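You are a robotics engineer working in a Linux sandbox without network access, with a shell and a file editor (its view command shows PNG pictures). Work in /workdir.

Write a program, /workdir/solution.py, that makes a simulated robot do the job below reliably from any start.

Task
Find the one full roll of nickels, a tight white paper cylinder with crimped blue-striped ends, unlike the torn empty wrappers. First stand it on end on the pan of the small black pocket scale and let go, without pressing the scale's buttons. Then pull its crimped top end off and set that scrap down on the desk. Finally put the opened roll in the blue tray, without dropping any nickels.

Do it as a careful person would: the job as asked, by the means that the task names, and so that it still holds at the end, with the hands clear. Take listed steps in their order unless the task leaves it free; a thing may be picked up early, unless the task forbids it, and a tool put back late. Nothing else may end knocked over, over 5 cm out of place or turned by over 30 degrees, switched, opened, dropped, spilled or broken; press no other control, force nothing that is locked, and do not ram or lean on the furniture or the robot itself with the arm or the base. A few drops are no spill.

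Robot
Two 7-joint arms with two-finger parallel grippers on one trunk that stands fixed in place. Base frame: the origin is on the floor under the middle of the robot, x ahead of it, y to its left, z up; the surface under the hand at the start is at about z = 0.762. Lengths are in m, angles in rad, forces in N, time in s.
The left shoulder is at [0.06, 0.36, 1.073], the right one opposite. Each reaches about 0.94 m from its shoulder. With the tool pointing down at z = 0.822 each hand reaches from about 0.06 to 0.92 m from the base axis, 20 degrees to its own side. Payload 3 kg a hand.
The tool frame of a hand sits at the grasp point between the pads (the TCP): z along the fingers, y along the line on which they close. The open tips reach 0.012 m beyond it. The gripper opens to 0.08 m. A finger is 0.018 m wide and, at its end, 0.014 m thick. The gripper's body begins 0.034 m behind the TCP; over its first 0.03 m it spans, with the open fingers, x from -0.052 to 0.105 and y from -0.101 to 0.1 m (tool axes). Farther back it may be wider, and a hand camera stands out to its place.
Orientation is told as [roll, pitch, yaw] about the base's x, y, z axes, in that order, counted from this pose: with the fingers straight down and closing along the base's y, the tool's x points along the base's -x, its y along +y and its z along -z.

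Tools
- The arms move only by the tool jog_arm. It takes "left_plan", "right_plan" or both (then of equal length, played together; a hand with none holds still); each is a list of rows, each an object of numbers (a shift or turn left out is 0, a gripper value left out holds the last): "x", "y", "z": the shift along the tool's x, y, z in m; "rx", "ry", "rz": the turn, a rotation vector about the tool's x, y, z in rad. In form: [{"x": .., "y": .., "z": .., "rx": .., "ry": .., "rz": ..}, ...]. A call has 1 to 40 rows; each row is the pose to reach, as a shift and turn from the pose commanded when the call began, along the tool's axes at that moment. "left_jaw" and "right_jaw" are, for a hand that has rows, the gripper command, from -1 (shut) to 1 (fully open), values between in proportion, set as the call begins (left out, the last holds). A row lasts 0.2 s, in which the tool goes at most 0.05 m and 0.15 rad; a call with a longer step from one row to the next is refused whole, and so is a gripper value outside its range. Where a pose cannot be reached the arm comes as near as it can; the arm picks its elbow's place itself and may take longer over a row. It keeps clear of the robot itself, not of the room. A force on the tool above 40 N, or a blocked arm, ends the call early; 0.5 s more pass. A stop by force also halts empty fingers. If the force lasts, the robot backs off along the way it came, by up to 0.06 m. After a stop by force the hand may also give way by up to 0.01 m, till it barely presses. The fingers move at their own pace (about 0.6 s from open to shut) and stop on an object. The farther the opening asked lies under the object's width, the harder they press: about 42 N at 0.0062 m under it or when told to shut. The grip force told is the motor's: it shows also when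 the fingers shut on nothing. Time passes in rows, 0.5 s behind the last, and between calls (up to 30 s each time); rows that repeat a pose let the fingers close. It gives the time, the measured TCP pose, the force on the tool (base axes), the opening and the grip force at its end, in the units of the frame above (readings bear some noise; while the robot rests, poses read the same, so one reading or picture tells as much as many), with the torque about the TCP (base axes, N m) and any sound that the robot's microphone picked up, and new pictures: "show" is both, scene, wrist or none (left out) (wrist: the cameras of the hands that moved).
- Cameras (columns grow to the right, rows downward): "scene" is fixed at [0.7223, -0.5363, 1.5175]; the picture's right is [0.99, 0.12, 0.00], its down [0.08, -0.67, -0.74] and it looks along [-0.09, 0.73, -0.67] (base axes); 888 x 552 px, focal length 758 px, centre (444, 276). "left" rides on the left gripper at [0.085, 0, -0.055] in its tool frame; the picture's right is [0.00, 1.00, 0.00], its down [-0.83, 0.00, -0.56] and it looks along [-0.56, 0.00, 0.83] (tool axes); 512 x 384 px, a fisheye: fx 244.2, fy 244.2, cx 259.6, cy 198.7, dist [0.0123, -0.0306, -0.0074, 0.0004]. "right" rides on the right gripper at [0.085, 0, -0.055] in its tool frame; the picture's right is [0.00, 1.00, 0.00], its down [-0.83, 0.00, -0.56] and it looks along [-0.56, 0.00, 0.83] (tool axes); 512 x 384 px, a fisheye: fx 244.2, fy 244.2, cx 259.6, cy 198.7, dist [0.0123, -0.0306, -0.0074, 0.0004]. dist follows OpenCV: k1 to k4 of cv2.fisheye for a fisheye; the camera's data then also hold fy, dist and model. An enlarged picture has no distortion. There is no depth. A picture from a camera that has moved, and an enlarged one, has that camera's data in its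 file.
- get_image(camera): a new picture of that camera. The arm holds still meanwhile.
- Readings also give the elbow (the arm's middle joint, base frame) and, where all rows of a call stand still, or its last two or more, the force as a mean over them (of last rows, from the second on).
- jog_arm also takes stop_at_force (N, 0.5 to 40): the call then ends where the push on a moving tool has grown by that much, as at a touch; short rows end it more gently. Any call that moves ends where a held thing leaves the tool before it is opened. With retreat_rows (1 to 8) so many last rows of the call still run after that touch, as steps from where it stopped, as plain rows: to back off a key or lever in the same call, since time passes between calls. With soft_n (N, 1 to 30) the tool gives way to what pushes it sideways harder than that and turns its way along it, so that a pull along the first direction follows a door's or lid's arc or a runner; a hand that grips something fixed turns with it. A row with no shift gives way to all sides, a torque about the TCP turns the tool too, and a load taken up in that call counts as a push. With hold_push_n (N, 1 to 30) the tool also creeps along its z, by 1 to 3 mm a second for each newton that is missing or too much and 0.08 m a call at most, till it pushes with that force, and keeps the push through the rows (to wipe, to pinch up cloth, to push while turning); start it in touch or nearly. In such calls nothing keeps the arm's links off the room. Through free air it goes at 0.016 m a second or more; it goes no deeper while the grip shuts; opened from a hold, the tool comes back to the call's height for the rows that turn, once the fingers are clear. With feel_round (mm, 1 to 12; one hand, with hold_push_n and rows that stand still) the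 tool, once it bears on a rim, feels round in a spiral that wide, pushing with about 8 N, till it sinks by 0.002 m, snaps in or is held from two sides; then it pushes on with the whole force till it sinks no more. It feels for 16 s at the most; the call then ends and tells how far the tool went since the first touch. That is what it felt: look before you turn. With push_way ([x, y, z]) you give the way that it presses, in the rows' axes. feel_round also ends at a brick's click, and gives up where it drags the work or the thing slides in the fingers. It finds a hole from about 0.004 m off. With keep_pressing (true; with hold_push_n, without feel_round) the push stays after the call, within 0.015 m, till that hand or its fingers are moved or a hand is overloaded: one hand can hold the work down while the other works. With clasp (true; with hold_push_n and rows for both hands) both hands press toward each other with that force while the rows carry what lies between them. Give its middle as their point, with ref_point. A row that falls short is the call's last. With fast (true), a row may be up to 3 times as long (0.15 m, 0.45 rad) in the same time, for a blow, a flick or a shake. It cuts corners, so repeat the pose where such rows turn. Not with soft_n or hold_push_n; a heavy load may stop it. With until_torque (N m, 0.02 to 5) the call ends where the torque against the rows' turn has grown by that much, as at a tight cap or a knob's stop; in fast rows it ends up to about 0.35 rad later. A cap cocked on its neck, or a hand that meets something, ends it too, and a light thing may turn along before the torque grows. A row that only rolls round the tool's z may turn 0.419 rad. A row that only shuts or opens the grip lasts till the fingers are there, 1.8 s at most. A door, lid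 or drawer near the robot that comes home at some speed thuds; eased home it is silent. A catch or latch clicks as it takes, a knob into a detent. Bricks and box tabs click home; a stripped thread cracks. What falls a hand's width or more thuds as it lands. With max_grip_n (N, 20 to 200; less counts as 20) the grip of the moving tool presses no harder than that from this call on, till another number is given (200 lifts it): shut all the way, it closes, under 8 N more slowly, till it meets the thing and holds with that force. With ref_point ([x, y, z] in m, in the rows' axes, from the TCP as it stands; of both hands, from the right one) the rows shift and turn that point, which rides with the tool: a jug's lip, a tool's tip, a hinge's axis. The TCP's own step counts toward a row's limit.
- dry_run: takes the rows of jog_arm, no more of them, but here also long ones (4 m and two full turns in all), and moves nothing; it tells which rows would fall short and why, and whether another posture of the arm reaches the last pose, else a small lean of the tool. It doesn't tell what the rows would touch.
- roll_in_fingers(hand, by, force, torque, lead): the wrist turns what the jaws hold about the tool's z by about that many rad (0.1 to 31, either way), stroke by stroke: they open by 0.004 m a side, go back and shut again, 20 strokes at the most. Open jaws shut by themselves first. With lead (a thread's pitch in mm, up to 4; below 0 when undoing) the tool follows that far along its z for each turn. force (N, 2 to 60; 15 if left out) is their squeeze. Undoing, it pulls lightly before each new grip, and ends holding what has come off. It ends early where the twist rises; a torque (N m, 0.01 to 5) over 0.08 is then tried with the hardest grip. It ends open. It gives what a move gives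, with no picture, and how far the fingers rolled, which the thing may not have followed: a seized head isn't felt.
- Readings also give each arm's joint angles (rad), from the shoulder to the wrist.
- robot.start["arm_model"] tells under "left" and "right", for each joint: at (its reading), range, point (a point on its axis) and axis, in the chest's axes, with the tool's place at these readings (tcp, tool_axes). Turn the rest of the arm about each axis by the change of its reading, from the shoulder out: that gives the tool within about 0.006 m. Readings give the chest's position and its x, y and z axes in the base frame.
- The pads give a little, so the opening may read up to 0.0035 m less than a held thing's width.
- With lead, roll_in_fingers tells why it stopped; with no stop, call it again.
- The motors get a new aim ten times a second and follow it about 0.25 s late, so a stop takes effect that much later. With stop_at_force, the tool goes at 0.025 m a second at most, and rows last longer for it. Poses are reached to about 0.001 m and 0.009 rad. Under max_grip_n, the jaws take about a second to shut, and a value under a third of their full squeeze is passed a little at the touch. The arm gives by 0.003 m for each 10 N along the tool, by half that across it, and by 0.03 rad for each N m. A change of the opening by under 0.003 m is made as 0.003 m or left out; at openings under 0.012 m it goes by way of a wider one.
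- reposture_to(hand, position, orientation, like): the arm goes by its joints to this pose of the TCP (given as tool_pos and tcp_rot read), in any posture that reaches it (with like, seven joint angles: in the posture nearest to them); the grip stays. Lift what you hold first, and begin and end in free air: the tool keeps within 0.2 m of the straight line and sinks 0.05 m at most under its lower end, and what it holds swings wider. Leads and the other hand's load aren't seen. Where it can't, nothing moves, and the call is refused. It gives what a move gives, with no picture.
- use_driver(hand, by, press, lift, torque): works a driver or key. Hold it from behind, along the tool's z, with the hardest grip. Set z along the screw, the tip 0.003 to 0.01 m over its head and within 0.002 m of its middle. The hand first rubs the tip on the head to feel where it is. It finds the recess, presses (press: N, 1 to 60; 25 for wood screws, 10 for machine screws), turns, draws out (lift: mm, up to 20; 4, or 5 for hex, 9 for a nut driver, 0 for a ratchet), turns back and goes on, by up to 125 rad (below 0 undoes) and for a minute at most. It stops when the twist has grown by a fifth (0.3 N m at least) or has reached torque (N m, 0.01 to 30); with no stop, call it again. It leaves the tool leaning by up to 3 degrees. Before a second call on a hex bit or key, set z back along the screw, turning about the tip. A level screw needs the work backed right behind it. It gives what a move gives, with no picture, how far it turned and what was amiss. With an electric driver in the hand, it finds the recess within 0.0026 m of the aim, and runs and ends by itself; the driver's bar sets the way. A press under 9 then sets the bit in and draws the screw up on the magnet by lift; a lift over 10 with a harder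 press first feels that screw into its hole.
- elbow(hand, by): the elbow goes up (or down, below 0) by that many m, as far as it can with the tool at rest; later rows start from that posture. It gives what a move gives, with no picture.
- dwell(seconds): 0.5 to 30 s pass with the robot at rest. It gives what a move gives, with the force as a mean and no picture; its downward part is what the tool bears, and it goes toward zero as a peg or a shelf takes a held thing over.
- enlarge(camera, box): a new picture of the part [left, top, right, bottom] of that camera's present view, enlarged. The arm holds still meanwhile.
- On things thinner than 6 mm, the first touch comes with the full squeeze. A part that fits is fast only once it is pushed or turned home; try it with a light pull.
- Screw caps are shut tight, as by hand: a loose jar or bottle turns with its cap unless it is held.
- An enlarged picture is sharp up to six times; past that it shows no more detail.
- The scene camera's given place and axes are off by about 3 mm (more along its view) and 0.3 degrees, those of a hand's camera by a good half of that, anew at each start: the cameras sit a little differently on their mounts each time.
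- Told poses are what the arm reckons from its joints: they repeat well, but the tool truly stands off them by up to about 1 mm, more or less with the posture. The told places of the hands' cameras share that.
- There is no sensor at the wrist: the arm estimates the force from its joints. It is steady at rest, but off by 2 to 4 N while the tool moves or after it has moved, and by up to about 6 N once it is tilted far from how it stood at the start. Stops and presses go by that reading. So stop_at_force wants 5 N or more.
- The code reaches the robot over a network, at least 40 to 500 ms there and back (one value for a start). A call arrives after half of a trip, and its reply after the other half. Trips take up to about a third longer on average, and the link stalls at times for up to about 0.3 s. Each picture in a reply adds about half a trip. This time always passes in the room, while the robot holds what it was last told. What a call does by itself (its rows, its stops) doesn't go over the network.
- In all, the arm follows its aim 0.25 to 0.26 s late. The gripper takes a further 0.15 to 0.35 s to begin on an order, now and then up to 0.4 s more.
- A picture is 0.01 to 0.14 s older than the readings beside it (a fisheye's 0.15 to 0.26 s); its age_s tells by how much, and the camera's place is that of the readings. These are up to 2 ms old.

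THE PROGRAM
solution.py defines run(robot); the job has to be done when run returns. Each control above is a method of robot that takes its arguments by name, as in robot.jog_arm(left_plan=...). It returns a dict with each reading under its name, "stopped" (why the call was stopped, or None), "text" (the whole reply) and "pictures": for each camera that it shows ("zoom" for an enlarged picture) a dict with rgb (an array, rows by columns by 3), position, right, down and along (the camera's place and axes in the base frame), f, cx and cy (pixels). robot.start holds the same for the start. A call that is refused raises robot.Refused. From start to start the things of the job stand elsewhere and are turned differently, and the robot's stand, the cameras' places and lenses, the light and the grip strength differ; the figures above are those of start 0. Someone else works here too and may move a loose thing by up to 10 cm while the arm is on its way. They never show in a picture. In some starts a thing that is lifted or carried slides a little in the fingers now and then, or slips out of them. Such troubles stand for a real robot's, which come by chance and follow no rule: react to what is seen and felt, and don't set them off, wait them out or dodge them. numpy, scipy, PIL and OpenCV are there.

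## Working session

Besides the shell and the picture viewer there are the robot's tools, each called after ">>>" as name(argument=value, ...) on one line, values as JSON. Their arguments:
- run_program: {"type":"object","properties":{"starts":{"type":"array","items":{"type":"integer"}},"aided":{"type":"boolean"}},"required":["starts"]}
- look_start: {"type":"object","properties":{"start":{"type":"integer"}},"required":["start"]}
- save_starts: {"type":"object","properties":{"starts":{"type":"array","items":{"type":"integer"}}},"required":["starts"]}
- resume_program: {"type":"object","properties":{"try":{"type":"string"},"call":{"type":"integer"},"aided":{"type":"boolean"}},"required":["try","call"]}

Start 0 reads:
time: 0.0
left_tool_pos: [0.4963, 0.2499, 1.1068]
left_tcp_rot: [0.0, 0.0, 0.0]
left_wrist_force: [0.0, 0.0, 0.0]
left_torque: [0.0, 0.0, 0.0]
left_finger_gap: 0.0799
left_grip_force: 0.0
left_joint angles: [0.115, -0.325, 0.12, 2.321, 0.042, 1.141, 0.211]
left_elbow: [0.0358, 0.3529, 1.3987]
right_tool_pos: [0.5057, -0.2559, 1.0735]
right_tcp_rot: [0.0, -0.001, 0.0]
right_wrist_force: [0.0, 0.0, 0.0]
right_torque: [0.0, 0.0, 0.0]
right_finger_gap: 0.0799
right_grip_force: 0.1
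right_joint angles: [0.131, -0.271, 0.094, 2.36, 0.03, 1.051, 0.206]
right_elbow: [0.054, -0.3531, 1.399]
chest position: [-0.0, 0.0, 1.073]
chest axes: [[1.0, -0.0002, 0.0], [0.0002, 1.0, 0.0], [0.0, 0.0, 1.0]]
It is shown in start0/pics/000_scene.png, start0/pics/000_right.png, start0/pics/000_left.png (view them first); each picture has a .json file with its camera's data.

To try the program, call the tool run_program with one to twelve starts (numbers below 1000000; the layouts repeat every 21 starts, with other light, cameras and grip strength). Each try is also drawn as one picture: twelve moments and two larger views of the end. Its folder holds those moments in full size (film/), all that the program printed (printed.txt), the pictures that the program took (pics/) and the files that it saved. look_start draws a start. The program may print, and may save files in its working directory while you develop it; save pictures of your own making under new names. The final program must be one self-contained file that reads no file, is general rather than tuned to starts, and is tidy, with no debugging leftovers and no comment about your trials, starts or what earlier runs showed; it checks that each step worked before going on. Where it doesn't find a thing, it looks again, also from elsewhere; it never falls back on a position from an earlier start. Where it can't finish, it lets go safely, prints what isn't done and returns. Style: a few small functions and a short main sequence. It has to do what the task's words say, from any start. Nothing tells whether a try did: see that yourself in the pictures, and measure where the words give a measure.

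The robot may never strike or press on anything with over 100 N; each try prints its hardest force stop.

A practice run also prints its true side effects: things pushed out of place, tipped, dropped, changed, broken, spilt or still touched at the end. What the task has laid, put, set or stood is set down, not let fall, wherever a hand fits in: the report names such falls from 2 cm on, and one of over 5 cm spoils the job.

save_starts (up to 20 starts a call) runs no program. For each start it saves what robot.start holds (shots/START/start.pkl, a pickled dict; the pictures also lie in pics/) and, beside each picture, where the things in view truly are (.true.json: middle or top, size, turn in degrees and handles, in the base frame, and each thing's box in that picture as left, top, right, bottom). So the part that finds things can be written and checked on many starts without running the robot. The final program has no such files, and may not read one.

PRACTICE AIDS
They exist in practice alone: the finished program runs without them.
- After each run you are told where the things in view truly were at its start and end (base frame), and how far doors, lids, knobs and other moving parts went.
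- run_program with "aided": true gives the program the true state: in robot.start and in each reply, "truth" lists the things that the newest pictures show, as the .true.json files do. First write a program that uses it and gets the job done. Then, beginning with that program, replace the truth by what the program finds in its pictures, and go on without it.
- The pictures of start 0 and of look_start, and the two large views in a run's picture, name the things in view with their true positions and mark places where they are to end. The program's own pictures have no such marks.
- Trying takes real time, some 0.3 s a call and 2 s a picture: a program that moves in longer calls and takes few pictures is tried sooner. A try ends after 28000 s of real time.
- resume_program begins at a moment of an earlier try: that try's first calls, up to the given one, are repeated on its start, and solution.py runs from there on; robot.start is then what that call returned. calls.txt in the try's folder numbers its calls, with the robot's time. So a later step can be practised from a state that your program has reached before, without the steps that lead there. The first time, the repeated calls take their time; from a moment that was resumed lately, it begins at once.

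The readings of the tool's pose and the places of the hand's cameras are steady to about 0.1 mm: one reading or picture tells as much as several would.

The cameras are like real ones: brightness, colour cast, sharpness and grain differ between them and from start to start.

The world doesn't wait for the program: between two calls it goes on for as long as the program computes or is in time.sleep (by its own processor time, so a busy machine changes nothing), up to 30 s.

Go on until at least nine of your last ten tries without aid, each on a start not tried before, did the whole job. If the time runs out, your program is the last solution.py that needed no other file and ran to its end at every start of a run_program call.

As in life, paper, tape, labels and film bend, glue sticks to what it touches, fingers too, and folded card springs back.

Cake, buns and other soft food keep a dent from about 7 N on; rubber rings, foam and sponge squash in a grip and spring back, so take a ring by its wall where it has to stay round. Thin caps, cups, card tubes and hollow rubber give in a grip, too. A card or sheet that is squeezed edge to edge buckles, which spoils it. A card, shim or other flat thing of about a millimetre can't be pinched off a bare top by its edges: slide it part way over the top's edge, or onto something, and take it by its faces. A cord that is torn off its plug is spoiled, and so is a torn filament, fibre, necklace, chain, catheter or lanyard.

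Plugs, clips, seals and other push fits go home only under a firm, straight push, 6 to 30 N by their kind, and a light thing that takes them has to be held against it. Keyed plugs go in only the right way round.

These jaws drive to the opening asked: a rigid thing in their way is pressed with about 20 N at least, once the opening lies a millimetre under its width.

```bash
cd /workdir; ls -laR . | head -50; cat start0/pics/*.json; nproc; free -g; python3 -c "import cv2, scipy, numpy; print(cv2.__version__, scipy.__version__, numpy.__version__)"
```

```text
.:
total 16
drwxr-xr-x  4 agent agent 4096 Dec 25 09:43 .
drwxr-xr-x 22 root  root  4096 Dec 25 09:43 ..
drwxr-xr-x  2 agent agent 4096 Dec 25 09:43 pics
drwxr-xr-x  3 agent agent 4096 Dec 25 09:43 start0

./pics:
total 8
drwxr-xr-x 2 agent agent 4096 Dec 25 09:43 .
drwxr-xr-x 4 agent agent 4096 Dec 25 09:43 ..

./start0:
total 12
drwxr-xr-x 3 agent agent 4096 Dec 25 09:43 .
drwxr-xr-x 4 agent agent 4096 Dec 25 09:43 ..
drwxr-xr-x 2 agent agent 4096 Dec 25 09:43 pics

./start0/pics:
total 1328
drwxr-xr-x 2 agent agent   4096 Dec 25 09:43 .
drwxr-xr-x 3 agent agent   4096 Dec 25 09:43 ..
-rw-r--r-- 1 agent agent    265 Jan  1  1970 000_left.json
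-rw-r--r-- 1 agent agent 280825 Jan  1  1970 000_left.png
-rw-r--r-- 1 agent agent    270 Jan  1  1970 000_right.json
-rw-r--r-- 1 agent agent 283533 Jan  1  1970 000_right.png
-rw-r--r-- 1 agent agent    196 Jan  1  1970 000_scene.json
-rw-r--r-- 1 agent agent 768697 Jan  1  1970 000_scene.png
{"position": [0.4107, 0.2509, 1.1614], "right": [-0.0001, 1.0, -0.0], "down": [0.827, 0.0001, 0.5622], "along": [0.5622, 0.0, -0.827], "f": 244.2, "cx": 259.6, "cy": 198.7, "fy": 244.2, "dist": [0.0123, -0.0306, -0.0074, 0.0004], "model": "fisheye", "age_s": 0.236}{"position": [0.42, -0.2564, 1.1281], "right": [-0.0003, 1.0, 0.001], "down": [0.8271, -0.0003, 0.5621], "along": [0.5621, 0.001, -0.8271], "f": 244.2, "cx": 259.6, "cy": 198.7, "fy": 244.2, "dist": [0.0123, -0.0306, -0.0074, 0.0004], "model": "fisheye", "age_s": 0.202}{"position": [0.7223, -0.5363, 1.5175], "right": [0.9926, 0.1217, 0.0], "down": [0.082, -0.6689, -0.7388], "along": [-0.0899, 0.7333, -0.674], "f": 758.3, "cx": 444.0, "cy": 276.0, "age_s": 0.113}2
               total        used        free      shared  buff/cache   available
Mem:               3           0           3           0           0           3
Swap:              0           0           0
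4.12.0 1.16.1 2.3.5
```

View /workdir/start0/pics/000_scene.png

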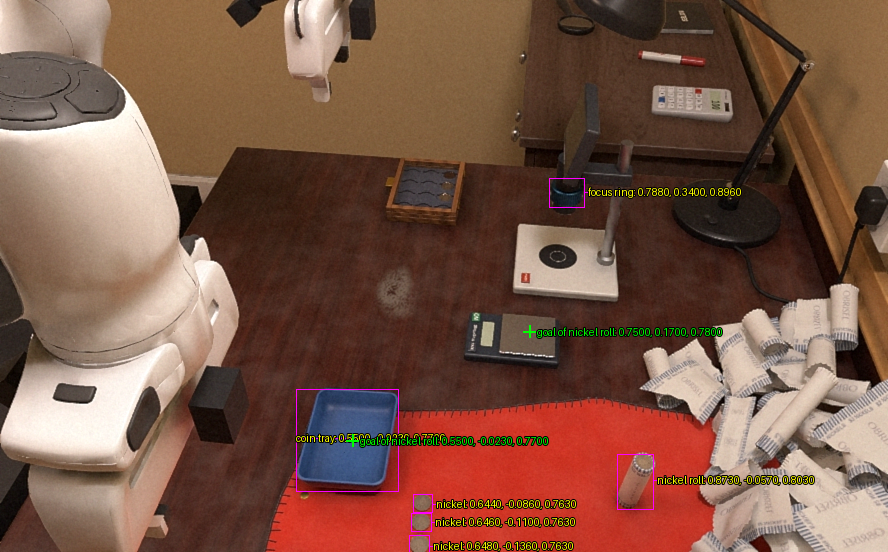

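View /workdir/start0/pics/000_right.png

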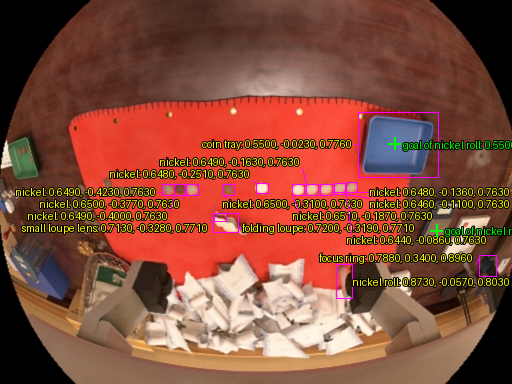

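View /workdir/start0/pics/000_left.png

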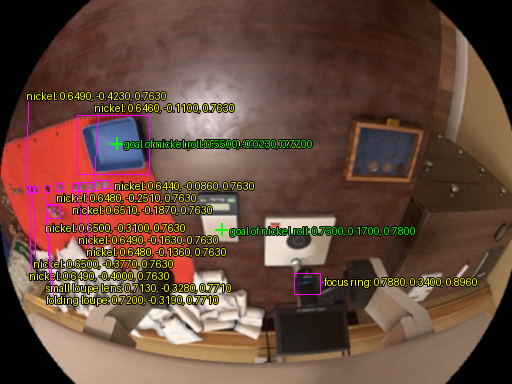

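>>> save_starts(starts=[0,1,2,3,4,5,6,7,8,9,10,11,12,13,14,15,16,17,18,19])

```text
shots/0: start.pkl, pics/000_scene.true.json, pics/000_right.true.json, pics/000_left.true.json
shots/1: start.pkl, pics/000_scene.true.json, pics/000_right.true.json, pics/000_left.true.json
shots/2: start.pkl, pics/000_scene.true.json, pics/000_right.true.json, pics/000_left.true.json
shots/3: start.pkl, pics/000_scene.true.json, pics/000_right.true.json, pics/000_left.true.json
shots/4: start.pkl, pics/000_scene.true.json, pics/000_right.true.json, pics/000_left.true.json
shots/5: start.pkl, pics/000_scene.true.json, pics/000_right.true.json, pics/000_left.true.json
shots/6: start.pkl, pics/000_scene.true.json, pics/000_right.true.json, pics/000_left.true.json
shots/7: start.pkl, pics/000_scene.true.json, pics/000_right.true.json, pics/000_left.true.json
shots/8: start.pkl, pics/000_scene.true.json, pics/000_right.true.json, pics/000_left.true.json
shots/9: start.pkl, pics/000_scene.true.json, pics/000_right.true.json, pics/000_left.true.json
shots/10: start.pkl, pics/000_scene.true.json, pics/000_right.true.json, pics/000_left.true.json
shots/11: start.pkl, pics/000_scene.true.json, pics/000_right.true.json, pics/000_left.true.json
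shots/12: start.pkl, pics/000_scene.true.json, pics/000_right.true.json, pics/000_left.true.json
shots/13: start.pkl, pics/000_scene.true.json, pics/000_right.true.json, pics/000_left.true.json
shots/14: start.pkl, pics/000_scene.true.json, pics/000_right.true.json, pics/000_left.true.json
shots/15: start.pkl, pics/000_scene.true.json, pics/000_right.true.json, pics/000_left.true.json
shots/16: start.pkl, pics/000_scene.true.json, pics/000_right.true.json, pics/000_left.true.json
shots/17: start.pkl, pics/000_scene.true.json, pics/000_right.true.json, pics/000_left.true.json
shots/18: start.pkl, pics/000_scene.true.json, pics/000_right.true.json, pics/000_left.true.json
shots/19: start.pkl, pics/000_scene.true.json, pics/000_right.true.json, pics/000_left.true.json
```

```bash
cd /workdir; ls -R shots | head -40; cat shots/0/pics/*scene*.true.json
```

```text
shots:
0
1
10
11
12
13
14
15
16
17
18
19
2
3
4
5
6
7
8
9

shots/0:
pics
start.pkl

shots/0/pics:
000_left.json
000_left.png
000_left.true.json
000_right.json
000_right.png
000_right.true.json
000_scene.json
000_scene.png
000_scene.true.json

shots/1:
pics
start.pkl
{"time_s": 0.0, "things": [{"name": "nickel roll", "centre": [0.873, -0.057, 0.803], "size": [0.023, 0.023, 0.079], "yaw": -90.0, "tilt": 5, "foot_top_z": [0.762, 0.843], "box": [617, 454, 653, 509]}, {"name": "scale pan", "top": [0.75, 0.17, 0.78], "size": [0.068, 0.068], "yaw": -90.0}, {"name": "coin tray", "centre": [0.55, -0.023, 0.776], "size": [0.13, 0.1, 0.026], "yaw": -88.0, "tilt": 1, "foot_top_z": [0.763, 0.79], "box": [296, 389, 398, 491]}, {"name": "nickel", "centre": [0.648, -0.251, 0.763], "size": [0.021, 0.021, 0.002], "yaw": -90.0, "tilt": 0, "foot_top_z": [0.762, 0.764]}, {"name": "nickel", "centre": [0.65, -0.31, 0.763], "size": [0.021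, 0.021, 0.002], "yaw": -80.0, "tilt": 0, "foot_top_z": [0.762, 0.764]}, {"name": "nickel", "centre": [0.651, -0.187, 0.763], "size": [0.021, 0.021, 0.002], "yaw": -10.0, "tilt": 0, "foot_top_z": [0.762, 0.764]}, {"name": "nickel", "centre": [0.649, -0.163, 0.763], "size": [0.021, 0.021, 0.002], "yaw": -5.0, "tilt": 0, "foot_top_z": [0.762, 0.764]}, {"name": "nickel", "centre": [0.648, -0.136, 0.763], "size": [0.021, 0.021, 0.002], "yaw": -12.0, "tilt": 0, "foot_top_z": [0.762, 0.764], "box": [409, 535, 429, 552]}, {"name": "nickel", "centre": [0.65, -0.377, 0.763], "size": [0.021, 0.021, 0.002], "yaw": -100.0, "tilt": 0, "foot_top_z": [0.762, 0.764]}, {"name": "nickel", "centre": [0.646, -0.11, 0.763], "size": [0.021, 0.021, 0.002], "yaw": -20.0, "tilt": 0, "foot_top_z": [0.762, 0.764], "box": [411, 513, 431, 531]}, {"name": "nickel", "centre": [0.649, -0.4, 0.763], "size": [0.021, 0.021, 0.002], "yaw": -75.0, "tilt": 0, "foot_top_z": [0.762, 0.764]}, {"name": "focus ring", "centre": [0.788, 0.34, 0.896], "handles": [[0.766, 0.34, 0.896]], "moves": "turns", "axis": [0.0, 0.0, 1.0], "pivot": [0.788, 0.34, 0.885], "now": 0.0, "shut_open": [0.0, 180.0], "box": [549, 178, 584, 207]}, {"name": "small loupe lens", "centre": [0.713, -0.328, 0.771], "handles": [[0.721, -0.332, 0.771]], "moves": "turns", "axis": [0.0, 0.01, 1.0], "pivot": [0.705, -0.338, 0.771], "now": -0.0, "shut_open": [0.0, -170.0]}, {"name": "folding loupe", "centre": [0.72, -0.319, 0.771], "size": [0.043, 0.034, 0.017], "yaw": -90.0, "tilt": 1, "foot_top_z": [0.762, 0.78]}, {"name": "nickel", "centre": [0.644, -0.086, 0.763], "size": [0.021, 0.021, 0.002], "yaw": -15.0, "tilt": 0, "foot_top_z": [0.762, 0.764], "box": [413, 494, 432, 512]}, {"name": "nickel", "centre": [0.649, -0.423, 0.763], "size": [0.021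, 0.021, 0.002], "yaw": -85.0, "tilt": 0, "foot_top_z": [0.762, 0.764]}]}
```

>>> save_starts(starts=[20,21,22,23,24,25,26,27,28,29,30,31,32,33,34,35,36,37,38,39])

```text
shots/20: start.pkl, pics/000_scene.true.json, pics/000_right.true.json, pics/000_left.true.json
shots/21: start.pkl, pics/000_scene.true.json, pics/000_right.true.json, pics/000_left.true.json
shots/22: start.pkl, pics/000_scene.true.json, pics/000_right.true.json, pics/000_left.true.json
shots/23: start.pkl, pics/000_scene.true.json, pics/000_right.true.json, pics/000_left.true.json
shots/24: start.pkl, pics/000_scene.true.json, pics/000_right.true.json, pics/000_left.true.json
shots/25: start.pkl, pics/000_scene.true.json, pics/000_right.true.json, pics/000_left.true.json
shots/26: start.pkl, pics/000_scene.true.json, pics/000_right.true.json, pics/000_left.true.json
shots/27: start.pkl, pics/000_scene.true.json, pics/000_right.true.json, pics/000_left.true.json
shots/28: start.pkl, pics/000_scene.true.json, pics/000_right.true.json, pics/000_left.true.json
shots/29: start.pkl, pics/000_scene.true.json, pics/000_right.true.json, pics/000_left.true.json
shots/30: start.pkl, pics/000_scene.true.json, pics/000_right.true.json, pics/000_left.true.json
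shots/31: start.pkl, pics/000_scene.true.json, pics/000_right.true.json, pics/000_left.true.json
shots/32: start.pkl, pics/000_scene.true.json, pics/000_right.true.json, pics/000_left.true.json
shots/33: start.pkl, pics/000_scene.true.json, pics/000_right.true.json, pics/000_left.true.json
shots/34: start.pkl, pics/000_scene.true.json, pics/000_right.true.json, pics/000_left.true.json
shots/35: start.pkl, pics/000_scene.true.json, pics/000_right.true.json, pics/000_left.true.json
shots/36: start.pkl, pics/000_scene.true.json, pics/000_right.true.json, pics/000_left.true.json
shots/37: start.pkl, pics/000_scene.true.json, pics/000_right.true.json, pics/000_left.true.json
shots/38: start.pkl, pics/000_scene.true.json, pics/000_right.true.json, pics/000_left.true.json
shots/39: start.pkl, pics/000_scene.true.json, pics/000_right.true.json, pics/000_left.true.json
```

```bash
cd /workdir; mkdir -p dev; cat > dev/summ.py <<'E'
import json,pickle,numpy as np,glob,os
np.set_printoptions(precision=3,suppress=True,linewidth=200)
for s in sorted(int(x) for x in os.listdir('shots')):
    st=pickle.load(open(f'shots/{s}/start.pkl','rb'))
    T=json.load(open(f'shots/{s}/pics/000_scene.true.json'))['things']
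    d={t['name']:t for t in T}
    r=d['nickel roll'];p=d['scale pan'];t=d['coin tray']
    print(s,'roll',r['centre'],r['tilt'],r['yaw'],r['foot_top_z'],'pan',p['top'],p['yaw'],'tray',t['centre'],t['yaw'],'cam',np.array(st['pictures']['scene']['position']),np.array(st['left_tool_pos']),np.array(st['right_tool_pos']))
st=pickle.load(open(f'shots/0/start.pkl','rb'))
for k,v in st.items():
    if k!='pictures': print(k,v)
print({k:(v if k!='rgb' else v.shape) for k,v in st['pictures']['left'].items()})
E
python3 dev/summ.py
```

```text
0 roll [0.873, -0.057, 0.803] 5 -90.0 [0.762, 0.843] pan [0.75, 0.17, 0.78] -90.0 tray [0.55, -0.023, 0.776] -88.0 cam [ 0.722 -0.536  1.518] [0.496 0.25  1.107] [ 0.506 -0.256  1.073]
1 roll [0.873, -0.107, 0.803] 5 -90.0 [0.762, 0.843] pan [0.75, 0.12, 0.78] -90.0 tray [0.541, -0.167, 0.776] 3.0 cam [1.041 0.296 1.479] [0.512 0.17  1.074] [ 0.539 -0.324  1.036]
2 roll [0.873, -0.057, 0.803] 5 -90.0 [0.762, 0.843] pan [0.75, 0.17, 0.78] -90.0 tray [0.531, -0.128, 0.776] 83.0 cam [ 0.95  -0.512  1.46 ] [0.511 0.198 1.114] [ 0.486 -0.255  1.03 ]
3 roll [0.873, -0.007, 0.803] 5 -90.0 [0.762, 0.843] pan [0.75, 0.22, 0.78] -90.0 tray [0.54, -0.068, 0.776] 99.0 cam [0.964 0.548 1.413] [0.508 0.24  1.02 ] [ 0.549 -0.196  1.021]Traceback (most recent call last):
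  File "/workdir/dev/summ.py", line 8, in <module>
    print(s,'roll',r['centre'],r['tilt'],r['yaw'],r['foot_top_z'],'pan',p['top'],p['yaw'],'tray',t['centre'],t['yaw'],'cam',np.array(st['pictures']['scene']['position']),np.array(st['left_tool_pos']),np.array(st['right_tool_pos']))
                                                                        ~^^^^^^^
KeyError: 'top'
```

```bash
cd /workdir; cat > dev/summ.py <<'E'
import json,pickle,numpy as np,glob,os
np.set_printoptions(precision=3,suppress=True,linewidth=200)
for s in sorted(int(x) for x in os.listdir('shots')):
    st=pickle.load(open(f'shots/{s}/start.pkl','rb'))
    d={}
    for c in ['left','right','scene']:
        T=json.load(open(f'shots/{s}/pics/000_{c}.true.json'))['things']
        d.update({t['name']:t for t in T})
    r=d.get('nickel roll',{});p=d.get('scale pan',{});t=d.get('coin tray',{})
    print(s,'roll',r.get('centre'),r.get('tilt'),r.get('yaw'),r.get('foot_top_z'),'pan',p.get('top') or p,p.get('yaw'),'tray',t.get('centre'),t.get('yaw'),'cam',np.array(st['pictures']['scene']['position']),np.array(st['left_tool_pos']),np.array(st['right_tool_pos']))
st=pickle.load(open(f'shots/0/start.pkl','rb'))
for k,v in st.items():
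    if k!='pictures': print(k,v)
print({k:(v if k!='rgb' else v.shape) for k,v in st['pictures']['left'].items()})
E
python3 dev/summ.py
```

```text
0 roll [0.873, -0.057, 0.803] 5 -90.0 [0.762, 0.843] pan [0.75, 0.17, 0.78] -90.0 tray [0.55, -0.023, 0.776] -88.0 cam [ 0.722 -0.536  1.518] [0.496 0.25  1.107] [ 0.506 -0.256  1.073]
1 roll [0.873, -0.107, 0.803] 5 -90.0 [0.762, 0.843] pan [0.75, 0.12, 0.78] -90.0 tray [0.541, -0.167, 0.776] 3.0 cam [1.041 0.296 1.479] [0.512 0.17  1.074] [ 0.539 -0.324  1.036]
2 roll [0.873, -0.057, 0.803] 5 -90.0 [0.762, 0.843] pan [0.75, 0.17, 0.78] -90.0 tray [0.531, -0.128, 0.776] 83.0 cam [ 0.95  -0.512  1.46 ] [0.511 0.198 1.114] [ 0.486 -0.255  1.03 ]
3 roll [0.873, -0.007, 0.803] 5 -90.0 [0.762, 0.843] pan [0.75, 0.22, 0.78] -90.0 tray [0.54, -0.068, 0.776] 99.0 cam [0.964 0.548 1.413] [0.508 0.24  1.02 ] [ 0.549 -0.196  1.021]
4 roll [0.873, -0.107, 0.803] 5 -90.0 [0.762, 0.843] pan {'name': 'scale pan', 'centre': [0.75, 0.12, 0.779], 'moves': 'slides', 'axis': [0.0, 0.0, -1.0], 'now': 0.0, 'shut_open': [0.0, 0.003], 'box': [552, 284, 629, 346]} None tray [0.555, -0.197, 0.776] -76.0 cam [ 0.973 -0.411  1.54 ] [0.647 0.263 1.053] [ 0.464 -0.281  1.066]
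5 roll [0.873, -0.057, 0.803] 5 -90.0 [0.762, 0.843] pan {'name': 'scale pan', 'centre': [0.75, 0.17, 0.779], 'moves': 'slides', 'axis': [0.0, 0.0, -1.0], 'now': 0.0, 'shut_open': [0.0, 0.003], 'box': [541, 273, 609, 327]} None tray [0.554, -0.141, 0.776] -3.0 cam [ 0.868 -0.51   1.519] [0.598 0.19  1.083] [ 0.58  -0.294  1.113]
6 roll [0.873, -0.057, 0.803] 5 -90.0 [0.762, 0.843] pan {'name': 'scale pan', 'centre': [0.75, 0.17, 0.779], 'moves': 'slides', 'axis': [0.0, 0.0, -1.0], 'now': 0.0, 'shut_open': [0.0, 0.003], 'box': [544, 297, 620, 354]} None tray [0.584, -0.014, 0.777] 174.0 cam [ 0.933 -0.487  1.442] [0.652 0.236 1.07 ] [ 0.539 -0.179  1.073]
7 roll [0.873, -0.007, 0.803] 5 -90.0 [0.762, 0.843] pan [0.75, 0.22, 0.78] -90.0 tray [0.548, -0.01, 0.776] 44.0 cam [0.804 0.492 1.575] [0.499 0.255 1.075] [ 0.508 -0.147  1.04 ]
8 roll [0.873, -0.007, 0.803] 5 -90.0 [0.762, 0.843] pan {'name': 'scale pan', 'centre': [0.75, 0.22, 0.779], 'moves': 'slides', 'axis': [0.0, 0.0, -1.0], 'now': 0.0, 'shut_open': [0.0, 0.003], 'box': [549, 302, 605, 343]} None tray [0.561, -0.055, 0.776] -91.0 cam [ 1.038 -0.686  1.695] [0.597 0.303 1.085] [ 0.481 -0.2    1.066]
9 roll [0.873, -0.056, 0.803] 5 -90.0 [0.762, 0.843] pan [0.75, 0.17, 0.78] -90.0 tray [0.553, -0.051, 0.776] -17.0 cam [ 1.041 -0.103  1.595] [0.568 0.264 1.055] [ 0.512 -0.221  1.028]
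10 roll [0.873, -0.057, 0.803] 5 -90.0 [0.762, 0.843] pan {'name': 'scale pan', 'centre': [0.75, 0.17, 0.779], 'moves': 'slides', 'axis': [0.0, 0.0, -1.0], 'now': 0.0, 'shut_open': [0.0, 0.003], 'box': [564, 286, 640, 343]} None tray [0.529, -0.037, 0.776] -91.0 cam [ 0.965 -0.498  1.468] [0.594 0.231 1.019] [ 0.606 -0.296  1.041]
11 roll [0.873, -0.057, 0.803] 5 -90.0 [0.762, 0.843] pan [0.75, 0.17, 0.78] -90.0 tray [0.551, -0.02, 0.776] -93.0 cam [ 1.056 -0.431  1.45 ] [0.54  0.167 1.102] [ 0.572 -0.283  1.028]
12 roll [0.873, -0.057, 0.803] 5 -90.0 [0.762, 0.843] pan {'name': 'scale pan', 'centre': [0.75, 0.17, 0.779], 'moves': 'slides', 'axis': [0.0, 0.0, -1.0], 'now': 0.0, 'shut_open': [0.0, 0.003], 'box': [588, 308, 671, 369]} None tray [0.548, -0.111, 0.776] 49.0 cam [ 1.06  -0.4    1.443] [0.559 0.22  1.061] [ 0.559 -0.209  1.111]
13 roll [0.873, -0.007, 0.803] 5 -90.0 [0.762, 0.843] pan [0.75, 0.22, 0.78] -90.0 tray [0.556, 0.014, 0.776] -172.0 cam [0.75  0.56  1.529] [0.47  0.24  1.095] [ 0.492 -0.156  1.024]
14 roll [0.873, -0.057, 0.803] 5 -90.0 [0.762, 0.843] pan {'name': 'scale pan', 'centre': [0.75, 0.17, 0.779], 'moves': 'slides', 'axis': [0.0, 0.0, -1.0], 'now': 0.0, 'shut_open': [0.0, 0.003], 'box': [530, 371, 586, 421]} None tray [0.548, -0.049, 0.776] -16.0 cam [ 1.052 -0.028  1.596] [0.618 0.266 1.103] [ 0.498 -0.238  1.093]
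15 roll [0.873, -0.057, 0.803] 5 -90.0 [0.762, 0.843] pan {'name': 'scale pan', 'centre': [0.75, 0.17, 0.779], 'moves': 'slides', 'axis': [0.0, 0.0, -1.0], 'now': 0.0, 'shut_open': [0.0, 0.003], 'box': [368, 439, 437, 504]} None tray [0.553, -0.07, 0.776] 4.0 cam [0.797 0.603 1.417] [0.534 0.196 1.1  ] [ 0.511 -0.201  1.095]
16 roll [0.873, -0.057, 0.803] 5 -90.0 [0.762, 0.843] pan {'name': 'scale pan', 'centre': [0.75, 0.17, 0.779], 'moves': 'slides', 'axis': [0.0, 0.0, -1.0], 'now': 0.0, 'shut_open': [0.0, 0.003], 'box': [556, 315, 632, 369]} None tray [0.547, -0.036, 0.776] -70.0 cam [ 1.008 -0.487  1.416] [0.602 0.232 1.111] [ 0.627 -0.24   1.118]
17 roll [0.873, -0.056, 0.803] 5 -90.0 [0.762, 0.843] pan [0.75, 0.17, 0.78] -90.0 tray [0.545, -0.056, 0.776] -104.0 cam [ 1.034 -0.379  1.485] [0.602 0.218 1.091] [ 0.605 -0.218  1.035]
18 roll [0.873, -0.057, 0.803] 5 -90.0 [0.762, 0.843] pan [0.75, 0.17, 0.78] -90.0 tray [0.557, -0.195, 0.776] -73.0 cam [0.987 0.357 1.529] [0.544 0.183 1.085] [ 0.638 -0.242  1.046]
19 roll [0.873, -0.007, 0.803] 5 -90.0 [0.762, 0.843] pan [0.75, 0.22, 0.78] -90.0 tray [0.54, -0.063, 0.776] 87.0 cam [0.864 0.416 1.581] [0.496 0.194 1.07 ] [ 0.592 -0.203  1.044]
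20 roll [0.873, -0.007, 0.803] 5 -90.0 [0.762, 0.843] pan [0.75, 0.22, 0.78] -90.0 tray [0.55, 0.029, 0.776] 180.0 cam [0.58  0.724 1.351] [0.524 0.26  1.124] [ 0.489 -0.168  1.105]
21 roll [0.873, -0.057, 0.803] 5 -90.0 [0.762, 0.843] pan {'name': 'scale pan', 'centre': [0.75, 0.17, 0.779], 'moves': 'slides', 'axis': [0.0, 0.0, -1.0], 'now': 0.0, 'shut_open': [0.0, 0.003], 'box': [519, 324, 585, 381]} None tray [0.55, -0.023, 0.776] -88.0 cam [ 1.037 -0.17   1.584] [0.492 0.223 1.04 ] [ 0.506 -0.267  1.103]
22 roll [0.873, -0.107, 0.803] 5 -90.0 [0.762, 0.843] pan {'name': 'scale pan', 'centre': [0.75, 0.12, 0.779], 'moves': 'slides', 'axis': [0.0, 0.0, -1.0], 'now': 0.0, 'shut_open': [0.0, 0.003], 'box': [431, 446, 512, 525]} None tray [0.541, -0.167, 0.776] 3.0 cam [0.92  0.338 1.552] [0.531 0.124 1.032] [ 0.496 -0.268  1.031]
23 roll [0.873, -0.057, 0.803] 5 -90.0 [0.762, 0.843] pan {'name': 'scale pan', 'centre': [0.75, 0.17, 0.779], 'moves': 'slides', 'axis': [0.0, 0.0, -1.0], 'now': 0.0, 'shut_open': [0.0, 0.003], 'box': [406, 449, 480, 524]} None tray [0.531, -0.128, 0.776] 83.0 cam [0.845 0.375 1.591] [0.565 0.185 1.018] [ 0.564 -0.241  1.036]
24 roll [0.873, -0.007, 0.803] 5 -90.0 [0.762, 0.843] pan {'name': 'scale pan', 'centre': [0.75, 0.22, 0.779], 'moves': 'slides', 'axis': [0.0, 0.0, -1.0], 'now': 0.0, 'shut_open': [0.0, 0.003], 'box': [595, 271, 674, 340]} None tray [0.54, -0.068, 0.776] 99.0 cam [ 0.926 -0.282  1.596] [0.616 0.27  1.031] [ 0.544 -0.21   1.052]
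25 roll [0.873, -0.107, 0.803] 5 -90.0 [0.762, 0.843] pan {'name': 'scale pan', 'centre': [0.75, 0.12, 0.779], 'moves': 'slides', 'axis': [0.0, 0.0, -1.0], 'now': 0.0, 'shut_open': [0.0, 0.003], 'box': [370, 446, 433, 510]} None tray [0.555, -0.197, 0.776] -76.0 cam [0.766 0.419 1.534] [0.51  0.181 1.018] [ 0.556 -0.333  1.119]
26 roll [0.873, -0.057, 0.803] 5 -90.0 [0.762, 0.843] pan [0.75, 0.17, 0.78] -90.0 tray [0.554, -0.141, 0.776] -3.0 cam [ 1.065 -0.064  1.577] [0.486 0.216 1.02 ] [ 0.599 -0.253  1.083]
27 roll [0.873, -0.057, 0.803] 5 -90.0 [0.762, 0.843] pan {'name': 'scale pan', 'centre': [0.75, 0.17, 0.779], 'moves': 'slides', 'axis': [0.0, 0.0, -1.0], 'now': 0.0, 'shut_open': [0.0, 0.003], 'box': [484, 316, 541, 351]} None tray [0.584, -0.014, 0.777] 174.0 cam [ 0.771 -0.675  1.359] [0.592 0.194 1.036] [ 0.555 -0.282  1.019]
28 roll [0.873, -0.007, 0.803] 5 -90.0 [0.762, 0.843] pan {'name': 'scale pan', 'centre': [0.75, 0.22, 0.779], 'moves': 'slides', 'axis': [0.0, 0.0, -1.0], 'now': 0.0, 'shut_open': [0.0, 0.003], 'box': [512, 296, 575, 336]} None tray [0.548, -0.01, 0.776] 44.0 cam [ 0.826 -0.595  1.375] [0.501 0.198 1.063] [ 0.561 -0.207  1.122]
29 roll [0.873, -0.007, 0.803] 5 -90.0 [0.762, 0.843] pan [0.75, 0.22, 0.78] -90.0 tray [0.561, -0.055, 0.776] -91.0 cam [1.049 0.058 1.59 ] [0.543 0.283 1.096] [ 0.606 -0.233  1.036]
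30 roll [0.873, -0.056, 0.803] 5 -90.0 [0.762, 0.843] pan {'name': 'scale pan', 'centre': [0.75, 0.17, 0.779], 'moves': 'slides', 'axis': [0.0, 0.0, -1.0], 'now': 0.0, 'shut_open': [0.0, 0.003], 'box': [532, 311, 579, 340]} None tray [0.553, -0.051, 0.776] -17.0 cam [ 0.892 -0.943  1.541] [0.632 0.239 1.073] [ 0.559 -0.282  1.071]
31 roll [0.873, -0.057, 0.803] 5 -90.0 [0.762, 0.843] pan {'name': 'scale pan', 'centre': [0.75, 0.17, 0.779], 'moves': 'slides', 'axis': [0.0, 0.0, -1.0], 'now': 0.0, 'shut_open': [0.0, 0.003], 'box': [568, 308, 648, 366]} None tray [0.529, -0.037, 0.776] -91.0 cam [ 1.045 -0.434  1.425] [0.573 0.267 1.058] [ 0.637 -0.234  1.103]
32 roll [0.873, -0.057, 0.803] 5 -90.0 [0.762, 0.843] pan {'name': 'scale pan', 'centre': [0.75, 0.17, 0.779], 'moves': 'slides', 'axis': [0.0, 0.0, -1.0], 'now': 0.0, 'shut_open': [0.0, 0.003], 'box': [510, 281, 580, 337]} None tray [0.551, -0.02, 0.776] -93.0 cam [ 0.869 -0.459  1.522] [0.565 0.235 1.049] [ 0.593 -0.206  1.097]
33 roll [0.873, -0.057, 0.803] 5 -90.0 [0.762, 0.843] pan [0.75, 0.17, 0.78] -90.0 tray [0.548, -0.111, 0.776] 49.0 cam [ 1.005 -0.185  1.599] [0.529 0.225 1.103] [ 0.505 -0.213  1.085]
34 roll [0.873, -0.006, 0.803] 5 -90.0 [0.762, 0.843] pan {'name': 'scale pan', 'centre': [0.75, 0.22, 0.779], 'moves': 'slides', 'axis': [0.0, 0.0, -1.0], 'now': 0.0, 'shut_open': [0.0, 0.003], 'box': [559, 289, 625, 338]} None tray [0.556, 0.014, 0.776] -172.0 cam [ 0.816 -0.517  1.447] [0.624 0.265 1.029] [ 0.566 -0.161  1.087]
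35 roll [0.873, -0.057, 0.803] 5 -90.0 [0.762, 0.843] pan {'name': 'scale pan', 'centre': [0.75, 0.17, 0.779], 'moves': 'slides', 'axis': [0.0, 0.0, -1.0], 'now': 0.0, 'shut_open': [0.0, 0.003], 'box': [457, 455, 539, 537]} None tray [0.548, -0.049, 0.776] -16.0 cam [0.979 0.329 1.54 ] [0.571 0.174 1.041] [ 0.475 -0.25   1.068]
36 roll [0.873, -0.056, 0.803] 5 -90.0 [0.762, 0.843] pan [0.75, 0.17, 0.78] -90.0 tray [0.553, -0.07, 0.776] 4.0 cam [ 1.051 -0.829  1.606] [0.629 0.235 1.088] [ 0.634 -0.283  1.064]
37 roll [0.873, -0.057, 0.803] 5 -90.0 [0.762, 0.843] pan [0.75, 0.17, 0.78] -90.0 tray [0.547, -0.036, 0.776] -70.0 cam [ 0.343 -0.591  1.417] [0.498 0.183 1.101] [ 0.587 -0.215  1.111]
38 roll [0.873, -0.057, 0.803] 5 -90.0 [0.762, 0.843] pan [0.75, 0.17, 0.78] -90.0 tray [0.545, -0.056, 0.776] -104.0 cam [ 0.828 -0.621  1.379] [0.593 0.25  1.074] [ 0.491 -0.252  1.025]
39 roll [0.873, -0.056, 0.803] 5 -90.0 [0.762, 0.843] pan {'name': 'scale pan', 'centre': [0.75, 0.17, 0.779], 'moves': 'slides', 'axis': [0.0, 0.0, -1.0], 'now': 0.0, 'shut_open': [0.0, 0.003], 'box': [504, 241, 553, 275]} None tray [0.557, -0.195, 0.776] -73.0 cam [ 0.723 -0.666  1.422] [0.52  0.181 1.069] [ 0.481 -0.271  1.089]
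stopped None
text time: 0.0
left_tool_pos: [0.4963, 0.2499, 1.1068]
left_tcp_rot: [0.0, 0.0, 0.0]
left_wrist_force: [0.0, 0.0, 0.0]
left_torque: [0.0, 0.0, 0.0]
left_finger_gap: 0.0799
left_grip_force: 0.0
left_joint angles: [0.115, -0.325, 0.12, 2.321, 0.042, 1.141, 0.211]
left_elbow: [0.0358, 0.3529, 1.3987]
right_tool_pos: [0.5057, -0.2559, 1.0735]
right_tcp_rot: [0.0, -0.001, 0.0]
right_wrist_force: [0.0, 0.0, 0.0]
right_torque: [0.0, 0.0, 0.0]
right_finger_gap: 0.0799
right_grip_force: 0.1
right_joint angles: [0.131, -0.271, 0.094, 2.36, 0.03, 1.051, 0.206]
right_elbow: [0.054, -0.3531, 1.399]
chest position: [-0.0, 0.0, 1.073]
chest axes: [[1.0, -0.0002, 0.0], [0.0002, 1.0, 0.0], [0.0, 0.0, 1.0]]
time 0.0
left_tool_pos [0.4963, 0.2499, 1.1068]
left_tcp_rot [0.0, 0.0, 0.0]
left_wrist_force [0.0, 0.0, 0.0]
left_torque [0.0, 0.0, 0.0]
left_finger_gap 0.0799
left_grip_force 0.0
left_joint angles [0.115, -0.325, 0.12, 2.321, 0.042, 1.141, 0.211]
left_elbow [0.0358, 0.3529, 1.3987]
right_tool_pos [0.5057, -0.2559, 1.0735]
right_tcp_rot [0.0, -0.001, 0.0]
right_wrist_force [0.0, 0.0, 0.0]
right_torque [0.0, 0.0, 0.0]
right_finger_gap 0.0799
right_grip_force 0.1
right_joint angles [0.131, -0.271, 0.094, 2.36, 0.03, 1.051, 0.206]
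right_elbow [0.054, -0.3531, 1.399]
chest position [-0.0, 0.0, 1.073]
chest axes [[1.0, -0.0002, 0.0], [0.0002, 1.0, 0.0], [0.0, 0.0, 1.0]]
arm_model {'left': {'at': [0.11554, -0.32446, 0.1199, 2.32216, 0.04259, 1.14127, 0.21101], 'range': [[-2.86234, 2.86234], [-1.72788, 1.72788], [-2.86234, 2.86234], [0.10472, 3.03687], [-2.86234, 2.86234], [-0.57596, 3.12414], [-3.64774, 2.07694]], 'point': [[0.06, 0.36, 0.0], [0.06, 0.36, 0.0], [-0.04, 0.3716, 0.2995], [0.0359, 0.3529, 0.3256], [0.4101, 0.2688, 0.2409], [0.4101, 0.2688, 0.2409], [0.4962, 0.2503, 0.134]], 'axis': [[0.0, 0.0, -1.0], [0.1153, 0.9933, 0.0], [0.3166, -0.0367, -0.9479], [0.2271, 0.9731, 0.0381], [-0.8892, 0.1912, 0.4158], [0.21, 0.9777, -0.0006], [-0.0006, 0.0007, 1.0]], 'slides': [False, False, False, False, False, False, False], 'tcp': [0.4963, 0.2502, 0.034], 'tool_axes': [[-1.0, 0.0006, -0.0006], [0.0006, 1.0, -0.0007], [0.0006, -0.0007, -1.0]]}, 'right': {'at': [0.13055, -0.27018, 0.09355, 2.35951, 0.02915, 1.05121, 0.20647], 'range': [[-2.86234, 2.86234], [-1.72788, 1.72788], [-2.86234, 2.86234], [0.10472, 3.03687], [-2.86234, 2.86234], [-0.57596, 3.12414], [-3.64774, 2.07694]], 'point': [[0.06, -0.36, 0.0], [0.06, -0.36, 0.0], [-0.0236, -0.371, 0.3045], [0.0539, -0.353, 0.3265], [0.4197, -0.274, 0.2074], [0.4197, -0.274, 0.2074], [0.5059, -0.2559, 0.1004]], 'axis': [[0.0, 0.0, 1.0], [-0.1302, 0.9915, 0.0], [-0.2646, -0.0347, 0.9637], [-0.2188, 0.9755, -0.0249], [0.8496, 0.1779, -0.4964], [-0.2047, 0.9788, 0.0004], [0.0, 0.0005, -1.0]], 'slides': [False, False, False, False, False, False, False], 'tcp': [0.5059, -0.2559, 0.0004], 'tool_axes': [[-1.0, 0.0003, 0.0], [0.0003, 1.0, 0.0005], [0.0, 0.0005, -1.0]]}}
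{'position': array([0.411, 0.251, 1.161]), 'right': array([-0.,  1., -0.]), 'down': array([0.827, 0.   , 0.562]), 'along': array([ 0.562,  0.   , -0.827]), 'f': 244.2, 'cx': 259.6, 'cy': 198.7, 'fy': 244.2, 'dist': array([ 0.012, -0.031, -0.007,  0.   ]), 'model': 'fisheye', 'age_s': 0.236, 'rgb': (384, 512, 3)}
```

```bash
cd /workdir; cat > dev/mont.py <<'E'
import sys,cv2,numpy as np
out=sys.argv[1];cols=int(sys.argv[2]);sc=float(sys.argv[3]);fs=sys.argv[4:]
ims=[]
for f in fs:
    im=cv2.imread(f); im=cv2.resize(im,None,fx=sc,fy=sc,interpolation=cv2.INTER_AREA if sc<1 else cv2.INTER_CUBIC)
    cv2.putText(im,'/'.join(f.split('/')[-3:]).replace('pics/',''),(3,14),0,0.45,(0,255,255),1)
    ims.append(im)
h=max(i.shape[0] for i in ims);w=max(i.shape[1] for i in ims)
rows=(len(ims)+cols-1)//cols
M=np.zeros((rows*h,cols*w,3),np.uint8)
for k,i in enumerate(ims):
    M[k//cols*h:k//cols*h+i.shape[0],k%cols*w:k%cols*w+i.shape[1]]=i
cv2.imwrite(out,M)
E
python3 dev/mont.py dev/m.png 3 0.7 $(for s in 0 1 2 3 4 7 9 15 20; do echo shots/$s/pics/000_scene.png; done)
python3 dev/mont.py dev/m2.png 3 1.2 $(for s in 0 4 16; do echo shots/$s/pics/000_right.png; done) $(for s in 0 4 16; do echo shots/$s/pics/000_left.png; done)
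```

```text
(no output)
```

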